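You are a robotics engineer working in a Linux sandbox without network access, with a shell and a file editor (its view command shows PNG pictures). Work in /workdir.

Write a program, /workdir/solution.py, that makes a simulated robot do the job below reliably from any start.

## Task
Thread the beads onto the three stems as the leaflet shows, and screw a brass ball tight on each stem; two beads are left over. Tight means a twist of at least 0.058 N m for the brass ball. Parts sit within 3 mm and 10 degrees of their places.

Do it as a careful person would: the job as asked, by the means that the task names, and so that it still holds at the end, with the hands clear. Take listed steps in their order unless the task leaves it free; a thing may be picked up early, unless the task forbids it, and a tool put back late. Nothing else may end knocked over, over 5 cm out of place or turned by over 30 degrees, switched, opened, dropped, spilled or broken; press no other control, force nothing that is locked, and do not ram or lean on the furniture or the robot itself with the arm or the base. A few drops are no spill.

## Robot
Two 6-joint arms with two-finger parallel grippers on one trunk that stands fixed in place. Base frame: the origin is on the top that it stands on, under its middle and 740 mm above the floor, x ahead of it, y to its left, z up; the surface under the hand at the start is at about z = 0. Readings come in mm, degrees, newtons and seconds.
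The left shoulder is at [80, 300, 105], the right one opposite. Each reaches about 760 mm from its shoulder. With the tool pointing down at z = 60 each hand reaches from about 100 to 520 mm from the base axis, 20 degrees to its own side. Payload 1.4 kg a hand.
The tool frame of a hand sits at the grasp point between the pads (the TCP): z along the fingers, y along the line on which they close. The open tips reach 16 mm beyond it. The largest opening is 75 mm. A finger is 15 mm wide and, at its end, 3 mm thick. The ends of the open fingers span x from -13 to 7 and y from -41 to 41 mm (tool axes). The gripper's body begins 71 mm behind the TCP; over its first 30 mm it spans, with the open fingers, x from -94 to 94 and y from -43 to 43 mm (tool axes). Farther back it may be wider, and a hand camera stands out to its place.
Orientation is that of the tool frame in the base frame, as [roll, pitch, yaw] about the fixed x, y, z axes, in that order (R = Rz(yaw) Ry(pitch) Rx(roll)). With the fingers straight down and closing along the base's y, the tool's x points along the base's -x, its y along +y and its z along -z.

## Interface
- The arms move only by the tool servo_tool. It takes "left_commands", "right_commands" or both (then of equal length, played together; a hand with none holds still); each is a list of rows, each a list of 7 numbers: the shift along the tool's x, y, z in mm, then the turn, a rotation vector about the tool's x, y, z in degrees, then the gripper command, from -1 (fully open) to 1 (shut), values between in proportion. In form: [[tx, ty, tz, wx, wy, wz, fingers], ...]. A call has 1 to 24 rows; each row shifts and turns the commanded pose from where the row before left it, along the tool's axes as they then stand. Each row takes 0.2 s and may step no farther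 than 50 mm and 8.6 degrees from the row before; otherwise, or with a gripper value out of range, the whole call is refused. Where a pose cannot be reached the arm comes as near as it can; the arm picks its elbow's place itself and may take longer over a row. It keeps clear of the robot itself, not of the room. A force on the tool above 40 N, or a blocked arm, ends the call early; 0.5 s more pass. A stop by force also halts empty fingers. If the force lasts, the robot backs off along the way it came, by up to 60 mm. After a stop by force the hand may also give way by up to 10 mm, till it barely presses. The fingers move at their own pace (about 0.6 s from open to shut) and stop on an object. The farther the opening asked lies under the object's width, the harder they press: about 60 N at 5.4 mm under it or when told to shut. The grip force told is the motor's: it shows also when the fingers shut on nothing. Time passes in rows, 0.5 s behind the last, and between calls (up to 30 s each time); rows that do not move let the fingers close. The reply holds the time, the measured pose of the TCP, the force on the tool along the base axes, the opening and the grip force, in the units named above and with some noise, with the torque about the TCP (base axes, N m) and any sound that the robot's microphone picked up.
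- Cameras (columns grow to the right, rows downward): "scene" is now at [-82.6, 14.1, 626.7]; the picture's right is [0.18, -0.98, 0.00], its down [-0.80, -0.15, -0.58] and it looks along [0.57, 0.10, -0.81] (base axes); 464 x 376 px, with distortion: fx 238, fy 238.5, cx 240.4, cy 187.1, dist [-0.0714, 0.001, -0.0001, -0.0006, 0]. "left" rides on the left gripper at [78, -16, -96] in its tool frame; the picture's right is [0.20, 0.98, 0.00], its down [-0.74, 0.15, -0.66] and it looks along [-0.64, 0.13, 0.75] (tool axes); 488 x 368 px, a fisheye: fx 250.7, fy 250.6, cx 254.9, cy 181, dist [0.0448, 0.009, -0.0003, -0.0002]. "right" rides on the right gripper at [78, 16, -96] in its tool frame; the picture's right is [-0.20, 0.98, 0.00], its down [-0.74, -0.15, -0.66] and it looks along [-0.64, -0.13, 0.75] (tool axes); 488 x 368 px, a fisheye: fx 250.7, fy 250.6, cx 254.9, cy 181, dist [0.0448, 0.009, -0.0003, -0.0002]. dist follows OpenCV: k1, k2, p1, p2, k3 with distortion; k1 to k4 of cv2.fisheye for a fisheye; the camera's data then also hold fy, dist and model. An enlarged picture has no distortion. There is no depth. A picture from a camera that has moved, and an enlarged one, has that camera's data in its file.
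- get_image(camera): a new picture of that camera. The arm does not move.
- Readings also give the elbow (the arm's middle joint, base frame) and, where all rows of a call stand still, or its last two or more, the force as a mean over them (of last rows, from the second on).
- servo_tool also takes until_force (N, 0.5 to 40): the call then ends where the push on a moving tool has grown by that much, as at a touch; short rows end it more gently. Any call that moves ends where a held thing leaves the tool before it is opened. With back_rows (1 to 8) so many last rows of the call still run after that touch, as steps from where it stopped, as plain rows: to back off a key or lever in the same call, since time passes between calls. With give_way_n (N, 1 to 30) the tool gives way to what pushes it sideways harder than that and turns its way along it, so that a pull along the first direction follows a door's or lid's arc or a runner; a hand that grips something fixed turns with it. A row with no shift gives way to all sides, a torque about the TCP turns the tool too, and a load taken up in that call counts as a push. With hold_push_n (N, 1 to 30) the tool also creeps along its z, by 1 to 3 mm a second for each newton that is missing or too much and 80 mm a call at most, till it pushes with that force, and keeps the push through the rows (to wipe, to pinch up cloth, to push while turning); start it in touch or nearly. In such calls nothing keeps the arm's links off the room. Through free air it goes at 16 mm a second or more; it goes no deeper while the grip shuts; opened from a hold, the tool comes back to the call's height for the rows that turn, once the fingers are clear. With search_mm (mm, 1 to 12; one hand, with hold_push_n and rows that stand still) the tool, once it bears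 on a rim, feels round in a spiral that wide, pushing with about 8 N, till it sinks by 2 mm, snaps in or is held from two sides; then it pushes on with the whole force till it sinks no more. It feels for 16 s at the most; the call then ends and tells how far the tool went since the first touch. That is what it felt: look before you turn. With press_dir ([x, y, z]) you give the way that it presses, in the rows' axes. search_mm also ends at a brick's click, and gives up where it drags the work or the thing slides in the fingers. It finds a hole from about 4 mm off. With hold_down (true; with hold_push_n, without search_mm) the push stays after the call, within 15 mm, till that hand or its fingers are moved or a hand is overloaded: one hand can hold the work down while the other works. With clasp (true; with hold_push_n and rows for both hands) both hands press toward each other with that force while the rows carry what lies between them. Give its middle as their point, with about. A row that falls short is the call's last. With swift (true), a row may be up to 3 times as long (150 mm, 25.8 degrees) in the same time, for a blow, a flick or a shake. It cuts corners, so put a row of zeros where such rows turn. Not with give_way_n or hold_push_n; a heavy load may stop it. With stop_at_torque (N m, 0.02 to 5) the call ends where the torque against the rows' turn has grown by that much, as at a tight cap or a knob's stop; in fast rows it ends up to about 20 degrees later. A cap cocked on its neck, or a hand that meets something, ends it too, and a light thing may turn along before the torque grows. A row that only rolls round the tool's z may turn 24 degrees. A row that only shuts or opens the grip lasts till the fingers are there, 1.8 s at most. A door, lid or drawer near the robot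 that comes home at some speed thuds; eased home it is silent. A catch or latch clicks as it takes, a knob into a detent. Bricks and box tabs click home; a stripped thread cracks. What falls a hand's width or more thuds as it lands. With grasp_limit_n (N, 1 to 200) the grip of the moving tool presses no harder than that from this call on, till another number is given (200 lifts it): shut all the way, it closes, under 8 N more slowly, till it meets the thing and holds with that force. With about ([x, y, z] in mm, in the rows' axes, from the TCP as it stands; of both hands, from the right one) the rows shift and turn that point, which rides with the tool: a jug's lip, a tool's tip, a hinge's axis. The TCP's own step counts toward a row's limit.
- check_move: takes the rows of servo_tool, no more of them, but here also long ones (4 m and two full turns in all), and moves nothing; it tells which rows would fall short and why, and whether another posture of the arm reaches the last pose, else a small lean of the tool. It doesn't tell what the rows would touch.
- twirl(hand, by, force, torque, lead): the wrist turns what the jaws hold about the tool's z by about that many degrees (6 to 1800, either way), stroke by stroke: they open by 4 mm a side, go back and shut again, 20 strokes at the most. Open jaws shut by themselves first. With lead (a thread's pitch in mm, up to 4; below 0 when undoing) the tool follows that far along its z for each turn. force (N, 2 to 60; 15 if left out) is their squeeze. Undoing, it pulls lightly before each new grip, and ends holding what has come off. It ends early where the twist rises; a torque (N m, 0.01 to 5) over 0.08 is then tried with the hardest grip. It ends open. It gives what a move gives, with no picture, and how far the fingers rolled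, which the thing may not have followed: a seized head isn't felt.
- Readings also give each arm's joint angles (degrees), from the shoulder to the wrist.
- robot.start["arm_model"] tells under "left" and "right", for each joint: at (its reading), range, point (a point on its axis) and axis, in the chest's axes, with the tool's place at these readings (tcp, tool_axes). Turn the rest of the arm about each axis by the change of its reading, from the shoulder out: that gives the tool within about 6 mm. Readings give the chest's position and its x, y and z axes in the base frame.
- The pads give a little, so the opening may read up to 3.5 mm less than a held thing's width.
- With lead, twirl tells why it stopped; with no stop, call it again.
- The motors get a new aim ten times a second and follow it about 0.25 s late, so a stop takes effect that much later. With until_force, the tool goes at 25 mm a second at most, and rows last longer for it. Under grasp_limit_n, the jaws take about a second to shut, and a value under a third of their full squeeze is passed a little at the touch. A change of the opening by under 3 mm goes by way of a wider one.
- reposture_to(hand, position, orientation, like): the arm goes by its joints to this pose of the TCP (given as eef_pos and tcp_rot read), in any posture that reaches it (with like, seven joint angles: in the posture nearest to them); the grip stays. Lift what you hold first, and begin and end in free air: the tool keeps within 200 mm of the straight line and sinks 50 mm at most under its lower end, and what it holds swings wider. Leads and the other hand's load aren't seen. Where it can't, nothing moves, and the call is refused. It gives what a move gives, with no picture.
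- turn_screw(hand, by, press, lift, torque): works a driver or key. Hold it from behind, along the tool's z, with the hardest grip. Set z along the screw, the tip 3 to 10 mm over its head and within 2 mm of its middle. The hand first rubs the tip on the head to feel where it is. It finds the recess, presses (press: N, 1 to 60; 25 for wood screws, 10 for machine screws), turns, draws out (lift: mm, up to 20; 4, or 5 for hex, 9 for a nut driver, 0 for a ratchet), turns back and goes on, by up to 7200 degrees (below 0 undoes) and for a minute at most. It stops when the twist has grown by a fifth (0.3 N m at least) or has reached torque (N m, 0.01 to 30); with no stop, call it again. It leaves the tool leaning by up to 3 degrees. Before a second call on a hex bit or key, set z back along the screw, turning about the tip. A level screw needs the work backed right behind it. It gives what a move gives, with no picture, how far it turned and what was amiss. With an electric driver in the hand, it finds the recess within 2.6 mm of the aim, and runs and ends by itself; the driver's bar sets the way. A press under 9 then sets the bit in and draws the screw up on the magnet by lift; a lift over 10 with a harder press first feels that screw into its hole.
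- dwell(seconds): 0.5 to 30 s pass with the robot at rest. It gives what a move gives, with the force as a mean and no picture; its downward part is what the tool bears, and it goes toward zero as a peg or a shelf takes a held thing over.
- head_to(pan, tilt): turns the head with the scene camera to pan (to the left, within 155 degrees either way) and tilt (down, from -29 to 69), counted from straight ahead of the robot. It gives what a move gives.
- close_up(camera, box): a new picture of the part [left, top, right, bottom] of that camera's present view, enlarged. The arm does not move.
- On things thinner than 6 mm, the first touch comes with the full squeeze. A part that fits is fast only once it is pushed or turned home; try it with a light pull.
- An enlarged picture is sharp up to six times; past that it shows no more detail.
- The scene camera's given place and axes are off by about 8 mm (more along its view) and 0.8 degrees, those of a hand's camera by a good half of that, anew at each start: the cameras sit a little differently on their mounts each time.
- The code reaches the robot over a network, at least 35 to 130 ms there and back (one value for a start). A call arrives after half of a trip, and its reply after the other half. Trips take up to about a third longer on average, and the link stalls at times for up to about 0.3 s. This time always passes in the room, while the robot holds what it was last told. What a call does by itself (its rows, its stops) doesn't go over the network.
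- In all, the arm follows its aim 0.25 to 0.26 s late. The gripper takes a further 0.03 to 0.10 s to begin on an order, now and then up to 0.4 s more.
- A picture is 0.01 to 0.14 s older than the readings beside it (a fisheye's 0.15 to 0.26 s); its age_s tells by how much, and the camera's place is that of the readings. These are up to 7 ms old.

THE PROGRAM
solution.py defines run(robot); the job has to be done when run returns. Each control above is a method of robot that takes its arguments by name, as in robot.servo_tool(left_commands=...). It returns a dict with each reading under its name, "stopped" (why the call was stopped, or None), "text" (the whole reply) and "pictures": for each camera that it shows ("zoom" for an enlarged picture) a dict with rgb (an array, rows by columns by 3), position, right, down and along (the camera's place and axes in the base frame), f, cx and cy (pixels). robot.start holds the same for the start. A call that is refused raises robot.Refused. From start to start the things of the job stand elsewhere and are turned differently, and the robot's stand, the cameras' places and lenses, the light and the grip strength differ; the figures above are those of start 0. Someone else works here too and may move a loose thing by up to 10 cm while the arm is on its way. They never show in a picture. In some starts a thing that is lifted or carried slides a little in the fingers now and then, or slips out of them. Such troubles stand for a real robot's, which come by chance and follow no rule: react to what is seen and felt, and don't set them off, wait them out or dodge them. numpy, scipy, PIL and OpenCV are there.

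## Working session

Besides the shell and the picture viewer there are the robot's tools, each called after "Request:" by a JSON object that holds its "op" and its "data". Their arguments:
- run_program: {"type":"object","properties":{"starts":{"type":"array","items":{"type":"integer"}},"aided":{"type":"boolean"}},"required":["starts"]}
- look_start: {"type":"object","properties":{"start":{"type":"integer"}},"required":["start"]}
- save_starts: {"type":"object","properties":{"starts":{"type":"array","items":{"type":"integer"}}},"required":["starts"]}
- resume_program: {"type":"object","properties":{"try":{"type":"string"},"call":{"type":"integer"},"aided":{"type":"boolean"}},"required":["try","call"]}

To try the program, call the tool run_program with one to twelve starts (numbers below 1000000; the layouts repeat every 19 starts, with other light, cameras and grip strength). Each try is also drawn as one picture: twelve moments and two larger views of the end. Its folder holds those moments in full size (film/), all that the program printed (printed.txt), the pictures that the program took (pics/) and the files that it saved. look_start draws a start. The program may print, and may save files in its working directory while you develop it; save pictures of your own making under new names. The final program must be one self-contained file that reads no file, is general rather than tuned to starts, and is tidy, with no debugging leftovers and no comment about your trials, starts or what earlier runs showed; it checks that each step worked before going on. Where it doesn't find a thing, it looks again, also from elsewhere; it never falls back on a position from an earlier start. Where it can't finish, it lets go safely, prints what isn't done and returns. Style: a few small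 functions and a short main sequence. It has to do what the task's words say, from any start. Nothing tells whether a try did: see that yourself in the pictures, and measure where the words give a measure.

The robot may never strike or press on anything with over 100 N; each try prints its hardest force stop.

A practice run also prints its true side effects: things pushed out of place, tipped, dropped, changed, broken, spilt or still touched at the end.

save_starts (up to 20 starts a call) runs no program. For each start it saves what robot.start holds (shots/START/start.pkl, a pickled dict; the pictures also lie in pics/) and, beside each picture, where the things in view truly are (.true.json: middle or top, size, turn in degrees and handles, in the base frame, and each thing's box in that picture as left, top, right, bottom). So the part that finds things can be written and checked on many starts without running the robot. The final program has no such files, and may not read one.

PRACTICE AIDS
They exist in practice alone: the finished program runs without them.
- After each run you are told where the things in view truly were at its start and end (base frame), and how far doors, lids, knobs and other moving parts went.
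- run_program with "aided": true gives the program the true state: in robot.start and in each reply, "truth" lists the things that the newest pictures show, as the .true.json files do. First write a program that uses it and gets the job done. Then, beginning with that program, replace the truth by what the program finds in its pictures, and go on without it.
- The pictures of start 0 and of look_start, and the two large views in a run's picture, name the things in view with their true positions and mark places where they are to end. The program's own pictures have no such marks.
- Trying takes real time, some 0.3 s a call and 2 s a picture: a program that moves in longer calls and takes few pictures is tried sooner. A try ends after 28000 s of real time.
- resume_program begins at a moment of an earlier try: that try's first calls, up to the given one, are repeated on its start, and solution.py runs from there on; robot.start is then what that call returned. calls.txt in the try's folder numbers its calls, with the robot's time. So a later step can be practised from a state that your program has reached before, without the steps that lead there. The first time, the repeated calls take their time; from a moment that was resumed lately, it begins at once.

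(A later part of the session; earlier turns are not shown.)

```bash
cd /workdir && sed -n 1,420p final_v1.py
```

```text
import contextlib
import functools
import itertools
from collections import namedtuple

import cv2
import numpy as np
from numpy.linalg import inv, norm
from scipy.optimize import linear_sum_assignment
from scipy.spatial.distance import cdist
from scipy.spatial.transform import Rotation

X, Y, UP = np.eye(3)


# ---------------------------------------------------------------- geometry

def unit(v):
    return v / np.maximum(norm(v, axis=-1, keepdims=True), 1e-9)


def turn(degrees):
    """Rotation matrices of rotation vectors in degrees."""
    return Rotation.from_rotvec(np.array(degrees, float), degrees=True).as_matrix()


def rotvec(rotation):
    return Rotation.from_matrix(rotation.reshape(-1, 3, 3)).as_rotvec(degrees=True).reshape(rotation.shape[:-1])


def frame(position=(0, 0, 0), rotation=np.eye(3)):
    pose = np.zeros(np.broadcast_shapes(np.shape(position)[:-1], rotation.shape[:-2]) + (4, 4))
    pose[..., :3, :3], pose[..., :3, 3], pose[..., 3, 3] = rotation, position, 1
    return pose


def apply(pose, points):
    return np.asarray(points) @ np.swapaxes(pose[..., :3, :3], -1, -2) + (pose[:3, 3] if pose.ndim == 2 else pose[..., None, :3, 3])


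def shifted(pose, by):
    return frame(by) @ pose


def apart(a, b):
    """The mm and the degrees between poses."""
    steps = inv(a) @ b
    return norm(steps[..., :3, 3], axis=-1), norm(rotvec(steps[..., :3, :3]), axis=-1)


def within(a, b, mm, degrees):
    shift, twist = apart(a, b)
    return (shift < mm) & (twist < degrees)


def angle(a, b):
    return np.degrees(np.arccos(np.clip((unit(a) * unit(b)).sum(-1), -1, 1)))


def swing(a, b):
    """The shortest rotation that takes direction a to direction b."""
    return turn(unit(np.cross(a, b) + 1e-8 * X) * angle(a, b)[..., None])


def lathe(profile, n=48):
    """Points of a solid of revolution about z; profile holds (radius, z) pairs."""
    a = np.linspace(0, 2 * np.pi, n, endpoint=False)
    return np.vstack([np.c_[r * np.cos(a), r * np.sin(a), np.full(n, z)] for r, z in profile])


def arc(radius, height, start=-90, stop=90, n=25, centre=(0, 0)):
    a = np.radians(np.linspace(start, stop, n))
    return np.c_[radius * np.cos(a), height * np.sin(a)] + centre


def grid(*values):
    return np.array(list(itertools.product(*values)), float)


def rounded(corners, radius):
    return (np.asarray(corners, float)[:, None] + lathe(arc(radius, radius, n=7), 12)).reshape(-1, 3)


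def jacobian(function, x, step=1e-3):
    y = function(x)
    return np.column_stack([(function(x + step * e) - y) / step for e in np.eye(len(x))])


# ---------------------------------------------------------------- pictures

def camera_pose(picture):
    axes = np.column_stack([picture["right"], picture["down"], picture["along"]])
    return frame(picture["position"], Rotation.from_matrix(axes).as_matrix())


def project(picture, points):
    """Pixels of points that are given in the camera's frame."""
    x, y, z = np.moveaxis(np.asarray(points, float), -1, 0)
    side = np.maximum(np.hypot(x, y), 1e-9)
    if picture.get("model") == "fisheye":
        a = np.arctan2(side, z)
        scale = a * np.polyval([*picture["dist"][::-1], 1], a * a) / side
    else:
        z = np.maximum(z, 1)
        k1, k2 = picture.get("dist", (0, 0))[:2]
        scale = np.polyval([k2, k1, 1], np.minimum(side / z, 1.6) ** 2) / z
    return np.stack([picture["cx"] + picture["f"] * x * scale,
                     picture["cy"] + picture.get("fy", picture["f"]) * y * scale], -1)


def sample(image, pixels):
    pixels = pixels.astype(np.float32)
    return cv2.remap(image, pixels[..., 0], pixels[..., 1], cv2.INTER_LINEAR, borderMode=cv2.BORDER_REPLICATE)


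def log_colours(picture, blur=0.8):
    return cv2.GaussianBlur(np.log(picture["rgb"].astype(np.float32) + 12), (0, 0), blur)


def cover(picture, solids):
    """Mask of the pixels that these convex solids (points in the camera's frame) take up."""
    mask = np.zeros(picture["rgb"].shape[:2], np.uint8)
    for points in solids:
        cv2.fillConvexPoly(mask, cv2.convexHull(np.clip(project(picture, points), -9000, 9000).astype(np.int32)), 1)
    return mask


def outline(picture, points, pose, hidden, spacing):
    """Visible samples along a convex solid's silhouette: their places on it, pixels and outward normals."""
    pixels = project(picture, apply(pose, points))
    a = cv2.convexHull(pixels.astype(np.float32), returnPoints=False).ravel()
    b = np.roll(a, -1)
    sides = pixels[b] - pixels[a]
    lengths = norm(sides, axis=1)
    ends = np.cumsum(lengths)
    at = np.arange(spacing / 2, ends[-1], max(spacing, ends[-1] / 400))
    k = np.searchsorted(ends, at)
    places = points[b[k]] + ((ends[k] - at) / lengths[k])[:, None] * (points[a[k]] - points[b[k]])
    pixels = project(picture, apply(pose, places))
    column, row = np.round(pixels).astype(int).T
    seen = (column > 2) & (row > 2) & (column < hidden.shape[1] - 3) & (row < hidden.shape[0] - 3)
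    seen[seen] = hidden[row[seen], column[seen]] == 0
    return places[seen], pixels[seen], unit(sides[k] @ [[0, -1], [1, 0]])[seen]


def edge_strength(image, pixels, normals, offsets, step):
    """How clear an edge lies at these offsets along the normals; step(inside, outside) rates two colours."""
    def colours(shift):
        line = pixels[:, None] + normals[:, None] * (offsets + shift)[:, None]
        along = (normals @ [[0, 1], [-1, 0]])[:, None]
        return sum(sample(image, line + s * along) for s in (-2, 0, 2)) / 3
    return step(colours(-0.75), colours(0.75))


def darker(inside, outside):
    return np.maximum((outside - inside).mean(-1), 0)


def differs(inside, outside):
    return norm(outside - inside, axis=-1) * 0.6


def best_guess(strength, offsets, slopes, spread):
    """Annealed random search for the change of state that lays most samples on edges."""
    rng = np.random.default_rng(0)
    mean, rows = np.zeros(len(spread)), np.arange(len(strength))
    for _ in range(8):
        guesses = rng.multivariate_normal(mean, spread, 500, method="eigh")
        moves = guesses @ slopes.T
        width = max(0.25 * np.median(moves.std(0)) / (offsets[1] - offsets[0]), 0.5)
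        soft = cv2.GaussianBlur(strength, (0, 1), width)
        scores = soft[rows, np.clip(np.searchsorted(offsets, moves), 0, len(offsets) - 1)].sum(1)
        best = guesses[np.argsort(-scores)[:40]]
        mean, spread = best.mean(0), 0.8 * np.cov(best.T) + 0.2 * spread
    return mean


def track(picture, solids, place, state, spread, reaches, spacing=5):
    """Fit a state so that the silhouettes of solids lie on the picture's edges.

    solids holds (points, step) pairs; place(state, masks) gives their poses in the camera's frame and,
    with masks, also what hides each. state and spread are the prior's mean and covariance.
    Returns the new state, its covariance and, for each solid, the share of its outline that was found.
    """
    image, start, stiffness = log_colours(picture), state, inv(spread)
    for reach in reaches:
        poses, masks = place(state, True)
        lines = [outline(picture, s[0], p, m, spacing) for s, p, m in zip(solids, poses, masks)]
        owner = np.concatenate([np.full(len(line[0]), i) for i, line in enumerate(lines)])
        if len(owner) < 10:
            return start, spread, np.zeros(len(solids))
        pixels, normals = (np.vstack([line[k] for line in lines]) for k in (1, 2))
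        offsets = np.arange(-reach, reach + 0.01, 0.25 if reach < 10 else 0.5)
        strength = np.vstack([edge_strength(image, *line[1:], offsets, s[1]) for s, line in zip(solids, lines) if len(line[0])])

        def moves(x):
            now = np.vstack([project(picture, apply(p, line[0])) for p, line in zip(place(x, False), lines)])
            return ((now - pixels) * normals).sum(1)
        slopes = jacobian(moves, state)
        if reach > 4:
            limit = inv(stiffness + slopes.T @ slopes / len(slopes) * (3 / reach) ** 2)
            state = state + best_guess(np.float32(strength / (strength + 0.08)), offsets, slopes, limit)
            continue
        peak = np.clip(strength.argmax(1), 1, len(offsets) - 2)
        before, top, after = (strength[np.arange(len(peak)), peak + k] for k in (-1, 0, 1))
        found = offsets[peak] + 0.125 * np.clip((after - before) / np.maximum(2 * top - before - after, 1e-6), -1, 1)
        trust = (top >= np.maximum(before, after)) * np.minimum(top / 0.06, 1) ** 2
        change = np.zeros(len(state))
        for _ in range(6):
            misfit = found - slopes @ change
            weights = trust / (1 + (misfit / (0.25 * reach)) ** 2)
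            information = stiffness + slopes.T * weights @ slopes
            change = np.linalg.solve(information, slopes.T @ (weights * found) - stiffness @ (state - start))
        state = state + change
    good = (np.abs(misfit) < 1.2) * (trust > 0.1)
    shares = [good[owner == i].mean() if (owner == i).sum() > 20 else np.nan for i in range(len(solids))]
    return state, inv(information), np.array(shares)



# ---------------------------------------------------------------- arms

BAND = np.array([0.36, 0, 0.96, 0.85, 0.68, 0.67])  # degrees by which friction makes each joint trail its aim
BAND_BY_REACH, SAG_BY_REACH = np.array([[0, 1.02, 0, 0, 0, 0], [0, 0.14, 0.18, 0, 0, 0]]) / 300  # the same for each mm of reach
JOINTS, SHOULDER = [0, 1, 3, 4, 5, 6], np.eye(6)[1]
LEAST_BEND = 25  # degrees; with a straighter elbow the robot falls short and misjudges forces
OFFSETS, PLAY, FOOT, MOUNT_SHIFT, MOUNT_TURN = slice(0, 6), slice(6, 12), slice(12, 15), slice(15, 18), slice(18, 21)
ERROR_SIGMAS = np.r_[[2.0] * 6, [0.15] * 6, 8, 8, 1.5, [4.0] * 3, [0.5] * 3]
ERROR_DRIFT = np.r_[0.05, [0] * 11, 0.3, 0.3, [0] * 7]  # from one look at the base to the next


def leaning(yaw, lean):
    """Tool orientations whose fingers lean from straight down toward the heading yaw, the camera beneath them."""
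    return turn(np.multiply.outer(yaw, UP)) @ turn(np.multiply.outer(180 - np.asarray(lean), Y))


class Arm:
    """One arm: its kinematics, the errors of its readings as learnt from its camera, and its moves."""

    def __init__(self, robot, side):
        self.robot, self.side = robot, side
        model, chest = robot.start["arm_model"][side], np.array(robot.start["chest position"])
        self.zero, self.limits, axes, points = (np.array(model[k], float)[JOINTS] for k in ("at", "range", "axis", "point"))
        self.axes, self.points = unit(axes), points + chest
        self.limits[2, 0] = LEAST_BEND
        self.twists = np.zeros((6, 4, 4))
        self.twists[:, :3, :3] = np.cross(np.eye(3), self.axes[:, None])
        self.twists[:, :3, 3] = np.cross(self.points, self.axes)
        self.tool_at_zero = frame(model["tcp"] + chest, turn(rotvec(np.transpose(model["tool_axes"]))))
        self.read(robot.start)
        self.aim, self.grip, self.held = self.q, -1.0, None
        self.shunned = []  # tool poses that led to a setback
        self.lens = robot.start["pictures"][side]
        self.nominal_mount = inv(self.forward(self.q)) @ camera_pose(self.lens)
        self.errors, self.spread = np.zeros(len(ERROR_SIGMAS)), np.diag(ERROR_SIGMAS ** 2)

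    def links(self, q):
        a = np.radians(q - self.zero)[..., None, None]
        steps = np.eye(4) + np.sin(a) * self.twists + (1 - np.cos(a)) * (self.twists @ self.twists)
        return np.stack(list(itertools.accumulate(np.moveaxis(steps, -3, 0), np.matmul)), -3)

    def forward(self, q):
        return self.links(q)[..., -1, :, :] @ self.tool_at_zero

    def slopes(self, q):
        """The tool's shift in mm and turn in degrees for one degree of each joint."""
        links = self.links(q)
        axes = (links[..., :3, :3] @ self.axes[:, :, None])[..., 0]
        points = (links[..., :3, :3] @ self.points[:, :, None])[..., 0] + links[..., :3, 3]
        arms = (links[..., -1:, :, :] @ self.tool_at_zero)[..., :3, 3] - points
        return np.swapaxes(np.concatenate([np.radians(np.cross(axes, arms)), axes], -1), -1, -2)

    def inverse(self, poses, q, rounds=20):
        """Joints near q for tool poses, and whether they reach them."""
        weights = np.r_[1, 1, 1, 3, 3, 3]
        for _ in range(rounds):
            now, slopes = self.forward(q), self.slopes(q) * weights[:, None]
            miss = weights * np.concatenate([(poses - now)[..., :3, 3], rotvec((poses @ inv(now))[..., :3, :3])], -1)
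            across = np.swapaxes(slopes, -1, -2)
            step = np.linalg.solve(across @ slopes + 0.01 * np.eye(6), across @ miss[..., None])[..., 0]
            q = q + step / np.maximum(np.abs(step).max(-1, keepdims=True) / 25, 1)
            if np.abs(miss).max() < 0.01:
                break
        return q, np.abs(miss).max(-1) < 0.1

    def tool(self, q=None, errors=None):
        """Where the tool truly is, as far as the errors are known."""
        q, errors = self.q if q is None else q, self.errors if errors is None else errors
        return shifted(self.forward(q + errors[OFFSETS] + errors[PLAY]), errors[FOOT])

    def mount(self, errors=None):
        errors = self.errors if errors is None else errors
        return self.nominal_mount @ frame(errors[MOUNT_SHIFT], turn(errors[MOUNT_TURN]))

    def camera(self, errors=None):
        return self.tool(errors=errors) @ self.mount(errors)

    def joints_for(self, poses, near=None):
        """Joint readings at which the tool truly has these poses, and their margin to the joints' limits."""
        offsets = self.errors[OFFSETS] + self.errors[PLAY]
        if near is None:
            way = poses[..., :3, 3] - 100 * poses[..., :3, 2] - self.points[0]
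            heading = np.degrees(np.arctan2(way[..., 1], way[..., 0])) * self.axes[0, 2]
            near = np.array([0, 25, 75, 50, 90, 0]) + np.multiply.outer(heading, np.eye(6)[0])
        q, reached = self.inverse(shifted(poses, -self.errors[FOOT]), near + offsets)
        q = q - offsets
        return q, np.where(reached, np.minimum(q - self.limits[:, 0], self.limits[:, 1] - q).min(-1), -99)

    def limbs(self):
        """Convex solids around the upper arm, the forearm and the hand."""
        joints = [apply(link, point) for link, point in zip(self.links(self.q), self.points)] + [self.tool()[:3, 3]]
        return [rounded(joints[first:last], radius) for first, last, radius in ((0, 2, 50), (1, 3, 50), (2, 4, 55), (3, 7, 75))]

    def read(self, reply):
        q = np.array(reply[self.side + "_joint angles"])[JOINTS]
        self.q = q + np.linalg.pinv(self.slopes(q)[:3]) @ (reply[self.side + "_eef_pos"] - self.forward(q)[:3, 3])
        self.width, self.force = reply[self.side + "_width"], np.array(reply[self.side + "_ft_force"])

    def rows(self, aims):
        """Rows through these joint aims, rounded as the robot takes them, and the commanded pose in which they end."""
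        pose, rows = self.forward(self.aim), []
        for goal in self.forward(np.array(aims)):
            step = inv(pose) @ goal
            rows.append([*step[:3, 3].round(1), *rotvec(step[:3, :3]).round(2), self.grip])
            pose = pose @ frame(rows[-1][:3], turn(rows[-1][3:6]))
        return np.array(rows), pose

    def can_follow(self, waypoints):
        """Whether the robot can go through these joint waypoints without meeting itself."""
        steps = np.diff([self.q, *waypoints], axis=0)
        goals = [q + self.lead(q, np.clip(step / 0.2, -1, 1)) for q, step in zip(waypoints, steps)]
        counts = (24 - len(goals)) * norm(steps, axis=1) // norm(steps, axis=1).sum() + 1
        aims = np.vstack([np.linspace(a, b, int(n) + 1)[1:] for a, b, n in zip([self.aim, *goals], goals, counts)])
        text = self.robot.check_move(**{self.side + "_commands": self.rows(aims)[0].tolist()})["text"]
        return "fall short" not in text

    def shuns(self, tool):
        return any(within(tool, other, 15, 13) for other in self.shunned)

    def aim_here(self):
        """Make the robot's commanded pose the present one."""
        pose, like = self.forward(self.q), np.insert(self.q, 2, 0).tolist()
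        orientation = Rotation.from_matrix(pose[:3, :3]).as_euler("xyz", degrees=True).tolist()
        with contextlib.suppress(self.robot.Refused):
            reply = self.robot.reposture_to(hand=self.side, position=pose[:3, 3].tolist(), orientation=orientation, like=like)
            self.aim = self.q
            self.read(reply)

    def send(self, aims, **options):
        """Play one row for each set of joint aims; returns why the robot stopped early, if it did."""
        rows, end = self.rows(aims)
        for first in range(0, len(rows), 24):
            reply = self.robot.servo_tool(**{self.side + "_commands": rows[first:first + 24].tolist()}, **options)
            self.read(reply)
            if reply["stopped"] or "out of reach" in reply["text"]:
                self.aim = self.q
                self.aim_here()
                return reply["stopped"]
        self.aim = self.inverse(end, aims[-1])[0]

    def reach(self, tools):
        return norm((tools @ [0, 0, -100, 1])[..., :2] - self.points[0, :2], axis=-1)

    def outward(self, tools):
        return unit(((tools @ [0, 0, -100, 1])[..., :3] - self.points[0]) * [1, 1, 0])

    def lead(self, q, way):
        """How far the aims must lie ahead of the joints at q to move them this way (from -1 to 1)."""
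        reach = self.reach(self.forward(q))
        return (BAND + reach * BAND_BY_REACH) * way - reach * SAG_BY_REACH

    def creep(self, step):
        """A small step of the joints; a joint that already pulls that way keeps its lead, which is just enough."""
        lag, lead = self.aim - self.q, self.lead(self.q, np.sign(step))
        lead = np.where(lag * np.sign(step) > 0.7 * np.abs(lead), lag, 0.85 * lead)
        return self.send(self.within_steps([np.where(np.abs(step) > 0.05, self.q + step + lead, self.aim)] * 4))

    def follow(self, waypoints, pace=40, rest=1, **options):
        """Go through joint waypoints at pace mm a row, each joint's aim leading by its friction band."""
        last, aims = self.q, []
        for goal in waypoints:
            fine = self.forward(np.linspace(last, goal, 21))
            rows = 20 * (np.max(apart(fine[:-1], fine[1:]), axis=1) / [pace, 7]).max()
            lead = self.lead(goal, np.clip((goal - last) * len(waypoints) / 0.2, -1, 1))
            aims += list(np.linspace(last, goal, int(rows) + 2)[1:] + lead)
            last = goal
        return self.send(self.within_steps(aims + aims[-1:] * rest), **options)

    def within_steps(self, aims):
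        """The same aims, with one put between any two that lie too far apart for a row."""
        rows = self.rows(aims)[0]
        parts = np.maximum(norm(rows[:, :3], axis=1) / 48, norm(rows[:, 3:6], axis=1) / 8.3).astype(int) + 1
        return [q for a, b, n in zip([self.aim, *aims], aims, parts) for q in np.linspace(a, b, n + 1)[1:]]

    def set_width(self, width, **options):
        self.grip = float(np.clip(1 - width / 37.5, -1, 1))
        return self.send([self.aim], **options)


# ---------------------------------------------------------------- what the cameras look for

STEM_TIPS = np.array([[0, 56, 133.5], [0, 0, 146], [0, -56, 116.5]])  # left, middle, right; in the base's frame
BOARD_TOP, BASE_TOP = 12, 36
LEVELS = np.array([BASE_TOP, BOARD_TOP, 0])
SLAB = rounded(grid((-35.1, 35.1), (-87.6, 87.6), (BOARD_TOP + 2.4, BASE_TOP - 2.4)), 2.4)
RODS = [lathe([(1.9, BASE_TOP), (1.9, z - 1.5), (0.6, z)], 16) + [x, y, 0] for x, y, z in STEM_TIPS]


def fingertips(width):
    """The last 26 mm of both fingers, in the tool's frame."""
    corners = [(7, 0.2, 16), (7, 3.1, 16), (-4.2, 0.2, 16), (-4.2, 3.8, 16), (7, 0.2, 0), (-19.3, 0.2, 0),
               (7, 0.7, -10), (7, 7.8, -10), (-28.8, 0.7, -10), (-28.8, 8.5, -10)]
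    return [(np.array(corners) + width / 2 * Y) * [1, side, 1] for side in (-1, 1)]


def finger_roots(width):
    corners = np.vstack([grid((9, -32), (-2, 9), [-7]), grid((9, -95), (-2, 30), [-70])])
    return [(corners + width / 2 * Y) * [1, side, 1] for side in (-1, 1)]
```

```bash
cd /workdir && sed -n 420,800p final_v1.py
```

```text
def close_up(robot, camera, lens, points):
    """An enlarged picture of points that are given in the camera's frame."""
    pixels = project(lens, points)
    size = lens["rgb"].shape[1::-1]
    low, high = np.clip(pixels.min(0), 0, np.subtract(size, 30)), np.clip(pixels.max(0), 30, size)
    return robot.close_up(camera=camera, box=[int(v) for v in (*low, *high)])["pictures"]["zoom"]


def hand_picture(arm, points, margin):
    """An enlarged picture of points in the room."""
    return close_up(arm.robot, arm.side, arm.lens, apply(inv(arm.camera()), rounded(points, margin)))


def finger_mask(arm, picture, tips=True):
    solids = finger_roots(arm.width) + (fingertips(arm.width) if tips else [])
    return cv2.dilate(cover(picture, [apply(inv(arm.mount()), s) for s in solids]), np.ones((7, 7)))


def calibrate_mount(arm):
    """Learn how the hand's camera sits on the gripper from the fingertips' outlines."""
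    picture = hand_picture(arm, apply(arm.tool(), grid([0], (-arm.width / 2, arm.width / 2), [8])), 14)

    def place(errors, masks):
        poses = [inv(arm.mount(errors))] * 2
        return (poses, [cover(picture, [apply(poses[0], s) for s in finger_roots(arm.width)])] * 2) if masks else poses
    errors, spread, found = track(picture, [(s, darker) for s in fingertips(arm.width)], place, arm.errors, arm.spread, (70, 25, 8, 3, 2))
    if found.min() > 0.5:
        spread[MOUNT_SHIFT, MOUNT_SHIFT] += 0.4 ** 2 * np.eye(3)
        arm.errors, arm.spread = errors, spread
    return found.min() > 0.5


def calibrate_on_base(arm, base, reaches=(20, 8, 3, 2), hiding=()):
    """Learn the errors of the arm's readings from the outline of the base and its stems."""
    picture = hand_picture(arm, apply(base, np.vstack([SLAB[::84], STEM_TIPS])), 10 + reaches[0] / 2)
    hidden = finger_mask(arm, picture) | cover(picture, [apply(inv(arm.camera()), points) for points in hiding])
    errors, spread = arm.errors.copy(), arm.spread + np.diag(ERROR_DRIFT ** 2)
    errors[PLAY] = spread[PLAY] = spread[:, PLAY] = 0
    spread[PLAY, PLAY] = np.diag(ERROR_SIGMAS[PLAY] ** 2)

    def place(errors, masks):
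        poses = [inv(arm.camera(errors)) @ base] * 4
        return (poses, [hidden] * 4) if masks else poses
    errors, spread, found = track(picture, [(SLAB, darker)] + [(rod, differs) for rod in RODS], place, errors, spread, reaches)
    fits = found[0] > (0.45 if (found[1:] > 0.6).any() else 0.7) and not (found[1:] < 0.25).any()
    if fits:
        arm.errors, arm.spread = errors, spread
    return fits


# ---------------------------------------------------------------- beads and balls

def bulge(radius, height, face, n=11):
    """Profile of a bead whose side is an ellipse's arc that ends in two flat faces of radius face."""
    reach = np.degrees(np.arccos(face / radius))
    return arc(radius, height / 2 / np.sin(np.radians(reach)), -reach, reach, n)


FACES = {"disc": 8.9, "round": 5.75, "barrel": 6.2, "double-cone": 5.5}  # radii of the flat ends
SOLIDS = {  # convex solids about the point to grip, z along the hole
    "disc": [lathe(bulge(12.3, 10.9, FACES["disc"]))],
    "round": [lathe(bulge(10.3, 17.4, FACES["round"], 15))],
    "barrel": [lathe(bulge(7.95, 24.9, FACES["barrel"], 7))],
    "double-cone": [lathe([(FACES["double-cone"], -9.4), (10.9, -2.6), (10.9, 2.6), (FACES["double-cone"], 9.4)])],
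    "cube": [rounded(grid(*[(-6.7, 6.7)] * 3), 1.2)],
    "ball": [lathe(arc(8.9, 8.9, n=19)), lathe([(6.8, -15.9), (6.8, -8.8)])],
}
POINTS = {shape: np.vstack(solids) for shape, solids in SOLIDS.items()}
BOTTOM, TOP = ({shape: side * (side * points[:, 2]).max() for shape, points in POINTS.items()} for side in (-1, 1))
WIDTHS = {shape: 2 * points[:, 0].max() for shape, points in POINTS.items()}
THREADED = {"disc": 12, "round": 14, "barrel": 16, "double-cone": 14, "cube": 14, "ball": 4}  # mm of stem inside a part when it is let go
BALL = ("brass", "ball")
STACKS = [  # the leaflet's beads for the left, middle and right stem, from the bottom up
    [("orange", "disc"), ("teal", "round"), ("yellow", "barrel"), ("white", "round"), ("red", "double-cone")],
    [("blue", "barrel"), ("white", "cube"), ("red", "round"), ("teal", "barrel"), ("yellow", "double-cone")],
    [("teal", "disc"), ("blue", "cube"), ("yellow", "round"), ("white", "disc"), ("orange", "round")],
]
KIT = sum(STACKS, []) + [BALL] * 3 + [("teal", "double-cone"), ("red", "barrel")]


def rings(shape):
    """The circles on a part's ends, each with the least cosine at which its end must face the eye for it to show."""
    top = -BOTTOM[shape]
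    if shape == "ball":
        return [(lathe([(radius, -top)]), 0.2) for radius in (6.8, 2)]
    circles = ([(FACES[shape], top, 0.12)] if shape in FACES else []) + [(3.6, top, 0.15), (2.6, top - 1, 0.55)]
    return [(lathe([(radius, side * height)]), least) for side in (-1, 1) for radius, height, least in circles]


RINGS = {shape: rings(shape) for shape in SOLIDS}


def may_look(kind, colour):
    """Whether a part may show this colour; brass mirrors yellow or orange."""
    return kind[0] == colour or kind == BALL and colour in ("yellow", "orange")


class Thing:
    def __init__(self, kind, pose, score=0):
        self.kind, self.shape, self.pose, self.score = kind, kind[1], pose, score

    @property
    def centre(self):
        return self.pose[:3, 3]

    def seen_from(self, pose):
        return Thing(self.kind, inv(pose) @ self.pose)

    def extent(self, way):
        return (POINTS[self.shape] @ self.pose[:3, :3].T @ way).max()

    def girth(self):
        """Its radius as seen from above."""
        return norm(POINTS[self.shape] @ self.pose[:2, :3].T, axis=1).max()

    def span(self, way):
        """The opening at which fingers that close this way hold it."""
        return TOP[self.shape] - BOTTOM[self.shape] if abs(self.pose[:3, 2] @ way) > 0.9 else WIDTHS[self.shape]

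    def settle(self, levels):
        """Rest it on the nearest of these levels, and straighten it if it was seen nearly on end or on its side."""
        up = self.pose[2, :3]
        leanings = np.abs(up) if self.shape == "cube" else np.r_[norm(up[:2]), norm(up[:2]), abs(up[2]) + (self.shape == "ball")]
        self.pose = self.pose @ frame(rotation=swing(up * (leanings > 0.2), up))
        self.pose = shifted(self.pose, min(np.array(levels) + self.extent(-UP) - self.centre[2], key=abs) * UP)


def resting_turns(shape):
    """Orientations in which a thing may lie: the upright one first, and any first part of the rest evenly spread."""
    if shape == "cube":
        return np.array([turn(yaw * UP) @ turn(90 * side) for side in (0 * X, X, Y) for yaw in range(0, 90, 6)])
    height, around = (np.arange(400 if shape == "ball" else 900)[:, None] * [0.7548777, 0.5698403] % 1).T
    tilts = np.degrees(np.arccos(1 - height))
    if shape == "ball":  # on its collar, on its side, or with the collar raised
        tilts = np.maximum(np.degrees(np.arccos(0.5 - 1.5 * height)), 83) * (height > 0)
    return turn(np.outer(360 * around, UP)) @ turn(np.outer(tilts, Y))


RESTING = {shape: resting_turns(shape) for shape in SOLIDS}


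def in_line(eye, place, height):
    """The point at a height that is in line with a place as seen from eye."""
    return eye + (place - eye) * (height - eye[2]) / (place - eye)[..., 2:]


def resting_poses(shape, eye, place, level):
    """Poses in which a thing may rest on a level, in line with a place as seen from eye."""
    return frame(in_line(eye, place, level - (POINTS[shape] @ RESTING[shape][:, 2].T).min(0)[:, None]), RESTING[shape])


def colour_masks(picture, scale):
    """For each colour, the pixels that show it; scale is in pixels a mm."""
    red, green, blue = np.moveaxis(log_colours(picture, max(0.7, 0.2 * scale)), -1, 0)
    u, v = red - green, blue - green
    around = cv2.medianBlur(np.ascontiguousarray(picture["rgb"][..., 2]), min(int(55 * scale), 254) | 1)
    warm = u > 0.42 - 0.1 * np.minimum(v + 0.5, 0)
    return {"blue": v > 0.28, "teal": (u < -0.2) & (v <= 0.28), "red": warm & (v > -0.45 * u), "orange": warm & (v <= -0.45 * u),
            "yellow": ~warm & (v < -0.6), "white": (blue > np.log(around + 12.0) + 0.2) & (np.hypot(u, v + 0.05) < 0.27)}


def patches(mask, scale):
    """Middles of the bead-sized patches in a mask; holes and highlights are filled, but a mere fringe is no patch."""
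    filled = cv2.morphologyEx(np.uint8(mask), cv2.MORPH_CLOSE, np.ones((int(1.5 * scale) | 1,) * 2))
    cv2.drawContours(filled, cv2.findContours(filled, cv2.RETR_EXTERNAL, cv2.CHAIN_APPROX_NONE)[0], -1, 1, -1)
    depth = cv2.distanceTransform(np.pad(filled, 1), cv2.DIST_L2, 5)[1:-1, 1:-1]
    while depth.max() > 4 * scale:
        middle, radius = np.array(np.unravel_index(depth.argmax(), depth.shape)[::-1]), depth.max()
        cv2.circle(depth, middle, int(radius + 9 * scale), 0, -1)
        if mask[cv2.circle(np.zeros_like(filled), middle, int(0.8 * radius), 1, -1) > 0].mean() > 0.3:
            yield middle


def ray(picture, pixels):
    """Directions, in the camera's frame and of unit depth, of an enlarged picture's pixels."""
    pixels = np.asarray(pixels, float)
    return np.concatenate([(pixels - [picture["cx"], picture["cy"]]) / picture["f"], np.ones_like(pixels[..., :1])], -1)


def on_plane(picture, camera, pixels, height):
    return in_line(camera[:3, 3], apply(camera, ray(picture, pixels)), height)


def features(shape, pose):
    """The outlines that a thing shows in this pose in the camera's frame, its silhouette first."""
    eye = inv(pose)[:3, 3]
    return SOLIDS[shape] + [ring for ring, least in RINGS[shape] if unit(eye - ring[0] * UP)[2] * np.sign(ring[0, 2]) > least]


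def masks_for(picture, shape, pose, hidden, count):
    """What hides each outline; of the ball's sphere and collar, the nearer one also hides the other."""
    masks, far = [hidden] * count, int(count == 2)
    if shape == "ball":
        masks[far] = hidden | cover(picture, [apply(pose, SOLIDS[shape][1 - far])])
    return masks


def edge_maps(picture, blur):
    """For each of twelve directions, how well each pixel fits an edge across it: below 0 where there is none."""
    slopes = np.stack(np.gradient(log_colours(picture, blur), axis=(1, 0)), -1)
    strength = np.moveaxis(norm(slopes @ np.float32(arc(1, 1, 0, 165, 12).T), axis=2), -1, 0) * blur
    shading = np.array([cv2.GaussianBlur(s, (0, 0), 3 * blur) for s in strength])
    strength = np.maximum(strength - np.maximum(np.roll(strength, 6, axis=0), shading), 0)
    return 1.25 * strength / (strength + 0.025) - 0.35


def edge_samples(picture, hidden, shape, pose):
    """Directions, rows and columns in the edge maps along a thing's outlines; a line that two outlines share counts once."""
    scale, outlines, kept = picture["f"] / pose[2, 3], features(shape, pose), np.empty((0, 4))
    for points, mask in zip(outlines, masks_for(picture, shape, pose, hidden, len(outlines))):
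        line = np.hstack(outline(picture, points, pose, mask, scale / (1 + (np.ptp(points, axis=0).max() < 8)))[1:])
        kept = np.vstack([kept, line[(cdist(line[:, :2], kept[:, :2]) > 0.6 * scale).all(1)]])
    columns, rows = np.round(kept[:, :2]).astype(int).T
    return np.round(np.degrees(np.arctan2(kept[:, 3], kept[:, 2])) / 15).astype(int) % 12, rows, columns


def slide(picture, windows, hidden, shape, pose, spread):
    """Slide a thing's outlines over the edge maps as the spread of its place allows; returns the best score and pose."""
    slopes = picture["f"] / pose[2, 3] * np.c_[np.eye(2), -pose[:2, 3] / pose[2, 3]]
    steps = 2 * (np.indices(windows.shape[-2:]).reshape(2, -1)[::-1] - windows.shape[-1] // 2)
    pulls = inv(slopes @ spread[:3, :3] @ slopes.T) @ steps
    scores = windows[edge_samples(picture, hidden, shape, pose)].sum(0).ravel() - (steps * pulls).sum(0) / 2
    return scores.max(), shifted(pose, spread[:3, :3] @ slopes.T @ pulls[:, scores.argmax()])


def refine(picture, hidden, shape, pose, spread):
    """Fit a thing's pose in the camera's frame to the picture's edges, which glossy rims shift alike over long stretches."""
    solids = [(points, differs) for points in features(shape, pose)]

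    def place(state, masks):
        now = frame(pose[:3, 3] + state[:3], turn(state[3:]) @ pose[:3, :3])
        return ([now] * len(solids), masks_for(picture, shape, now, hidden, len(solids))) if masks else [now] * len(solids)
    return place(track(picture, solids, place, np.zeros(6), spread / 50, (4, 3, 2), 4)[0], False)[0]


def recognise(picture, camera, hidden, guesses, sigmas, faith, enough):
    """What the thing in a picture may be, likeliest first, each with a score of about the mm of outline found.

    guesses holds for each kind the poses that it may roughly have; all are tried only if the first ones don't score enough.
    The very first has the expected tilt, which adds faith to the score.
    sigmas tells how far the thing may lie from the best of them, in mm along and in degrees about each axis.
    """
    axes = np.kron(np.eye(2), camera[:3, :3].T)
    spread = axes * np.square(sigmas) @ axes.T
    scale = picture["f"] / (inv(camera) @ next(iter(guesses.values()))[0])[2, 3]
    reach, maps = 2 * int(3.5 * scale), edge_maps(picture, max(0.7, 0.2 * scale))
    windows = np.pad(maps, [(0, 0), (reach, reach), (reach, reach)])
    windows = np.lib.stride_tricks.sliding_window_view(windows, (2 * reach + 1,) * 2, axis=(1, 2))[..., ::2, ::2]

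    def best_fit(kind, poses):
        shape = kind[1]
        tried = [slide(picture, windows, hidden, shape, pose, spread) for pose in poses]
        starts = [(tried[0][1], 0.003), (tried[0][1], 1)] + [(pose, 1) for _, pose in sorted(tried[1:], key=lambda t: -t[0])[:5]]
        starts = [(slide(picture, windows, hidden, shape, pose, spread)[1], ease) for pose, ease in starts]
        fits = np.array([refine(picture, hidden, shape, pose, spread * np.repeat([1, ease], 3)) for pose, ease in starts])
        scores = [maps[edge_samples(picture, hidden, shape, pose)].sum() for pose in fits]
        scores += faith * np.exp(-100 * (1 - (fits[:, :3, 2] @ poses[0, :3, 2]) ** 2))
        return Thing(kind, camera @ fits[scores.argmax()], scores.max())
    for count in (150, None):
        things = sorted((best_fit(kind, inv(camera) @ poses[:count]) for kind, poses in guesses.items()), key=lambda thing: -thing.score)
        if things[0].score >= enough:
            break
    return things


# ---------------------------------------------------------------- the table as a whole

BASE_HALF, BOARD_HALF, BOARD_MIDDLE = np.array([37.5, 90]), np.array([130, 290]), 35 * X  # in the base's frame
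PEGS = np.vstack([grid((-60, -7, 46), (-245, -190, -135, 135, 190, 245), [0]), grid([99], (-135, 135), [0])])
LEAFLET_LEAN = 28
ON_TABLE = (10, 10, 6, 20, 20, 20)  # mm and degrees by which a loose thing may differ from a guess at its pose
FAINT, CLEAR = 2, 20  # scores that a thing must reach in the scene camera's and in a hand camera's picture
PLAN_SCALE, PLAN_HEIGHT, PLAN_CORNER, PLAN_SIZE = 2, 18, np.array([590, 540]), (2160, 1240)


def plan_view(pictures, camera):
    """Enlarged pictures from one camera pose, joined as if that camera looked straight down; also what they miss."""
    cy, cx = PLAN_SCALE * (PLAN_CORNER - camera[:2, 3])
    plan = {"position": camera[:3, 3], "right": -Y, "down": -X, "along": -UP, "cx": cx, "cy": cy,
            "f": PLAN_SCALE * (camera[2, 3] - PLAN_HEIGHT), "rgb": np.zeros((*PLAN_SIZE[::-1], 3), np.uint8)}
    ways = ray(plan, np.moveaxis(np.indices(PLAN_SIZE[::-1])[::-1], 0, -1)) @ (inv(camera) @ camera_pose(plan))[:3, :3].T
    missed = np.ones(PLAN_SIZE[::-1], np.uint8)
    for picture in pictures:
        pixels = project(picture, 1000 * ways)
        inside = ((pixels > 0) & (pixels < np.array(picture["rgb"].shape[1::-1]) - 1)).all(-1) & (missed > 0)
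        plan["rgb"][inside], missed[inside] = sample(picture["rgb"], pixels)[inside], 0
    return plan, missed


def dark_block(plan):
    """The middle of the darkest patch of the base's size in the plan."""
    light = cv2.blur(log_colours(plan).mean(-1), (PLAN_SCALE * 180, PLAN_SCALE * 85))
    places = grid(range(200, 440, 3), range(-250, 250, 3), [0])
    return min(places, key=lambda at: light[tuple(np.int32(PLAN_SCALE * (PLAN_CORNER - at[:2])))])


def fit_base(picture, camera, guess, threaded, doubt):
    """The base's pose, and the camera's corrected so that the base stands level on the table; None if it isn't there.

    threaded holds the points of the parts on the stems; doubt is 1 if the camera's pose is as given and 0 if it is corrected.
    """
    def base(state):
        return guess @ frame(state[:3], turn(state[3:]))

    def place(state, masks):
        poses = [inv(camera) @ base(state)] * 4
        return (poses, [cover(picture, [apply(poses[0], points) for points in threaded])] * 4) if masks else poses
    solids, sigmas = [(SLAB, darker)] + [(rod, differs) for rod in RODS], np.array([10, 10, 7 * doubt, 0.8 * doubt, 0.8 * doubt, 8]) + 0.01
    state, _, found = track(picture, solids, place, np.zeros(6), np.diag(sigmas ** 2), (50, 20, 8, 3, 2))
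    level = base(state * [1, 1, 0, 0, 0, 1])
    return (level, level @ inv(base(state)) @ camera) if found[0] > 0.6 else None


def leaflet_foot(plan, base):
    """The frame at the middle of the leaflet's lower edge, x pointing behind it."""
    places = on_plane(plan, camera_pose(plan), np.moveaxis(np.indices(PLAN_SIZE[::-1])[::-1], 0, -1), 0)
    local, colours = apply(inv(base), places), log_colours(plan)
    neutral = (colours[..., 2] - colours[..., 0] > -0.25) & (local[..., 0] > 180) & (np.abs(local[..., 1]) < 330) & plan["rgb"].any(-1)
    neutral = cv2.morphologyEx(np.uint8(neutral), cv2.MORPH_OPEN, np.ones((3, 40 * PLAN_SCALE)))
    columns = np.flatnonzero(neutral.any(0))
    if len(columns) < 200 * PLAN_SCALE:
        return base @ frame(200 * X)
    edge = places[len(neutral) - 1 - neutral[::-1, columns].argmax(0), columns]
    dx, dy, x, y = cv2.fitLine(np.float32(edge[:, :2]), cv2.DIST_L1, 0, 0.01, 0.01).ravel()
    edge = edge[np.abs((edge - [x, y, 0]) @ [dy, -dx, 0]) < 4]
    return frame(edge.mean(0) * [1, 1, 0], turn(np.degrees(np.arctan(-dx / dy)) * UP))


def cropped(picture, mask, middle, half):
    left, top = np.maximum(np.int32(middle) - half, 0)
    part = np.s_[top:top + 2 * half, left:left + 2 * half]
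    return {**picture, "rgb": picture["rgb"][part], "cx": picture["cx"] - left, "cy": picture["cy"] - top}, mask[part]


def prism(pose, half=(0, 0), radius=0, top=0):
    """An obstacle: a rectangle of these half sides, widened by radius, up to top."""
    return inv(pose), np.array(half), radius, top


TRUNK, COLUMNS = 55, grid([60], (-300, 300), [0])  # the trunk's radius, and where the arms stand
OWN_BODY = [prism(frame(), radius=TRUNK, top=700), *(prism(frame(at), radius=22, top=150) for at in COLUMNS),
            *(prism(frame(at), (36, 100), 3, 8) for at in COLUMNS)]


class Table:
    """What stands where: the base and its stacks, the board, the leaflet and the loose things."""

    def __init__(self):
        self.base = self.board = frame(300 * X)  # only to keep clear of, until they have been seen
        self.leaflet, self.eye = frame(500 * X), None
        self.stacks = [[], [], []]
        self.sightings = []  # for each loose thing, what it may be, likeliest first

    def surface(self, place):
        """The height of what a thing at this place stands on."""
        if (np.abs(apply(inv(self.base), place)[:2]) < BASE_HALF).all():
            return BASE_TOP
        return BOARD_TOP * (np.abs(apply(inv(self.board), place)[:2] - BOARD_MIDDLE[:2]) < BOARD_HALF).all()

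    def surfaces(self, place, radius):
        return [self.surface(point) for point in place + lathe([(radius, 0)], 8)]

    def levels(self, eye, place, margin):
        """The levels on which a thing may rest that is in line with a place as seen from eye."""
        for level in LEVELS:
            around = self.surfaces(in_line(eye, place, level + 12), margin)
            if max(around) >= level:
                yield level
            if min(around) >= level:
                return

    def parts_left(self):
        left = KIT.copy()
        for thing in sum(self.stacks, []):
            left.remove(thing.kind)
        return left

    def guesses(self, colour, eye, places, margin):
        """For each part that may show this colour, the poses in which it may rest in line with one of these places."""
        kinds = [kind for kind in self.parts_left() if may_look(kind, colour)] or [(colour, "round")]
```

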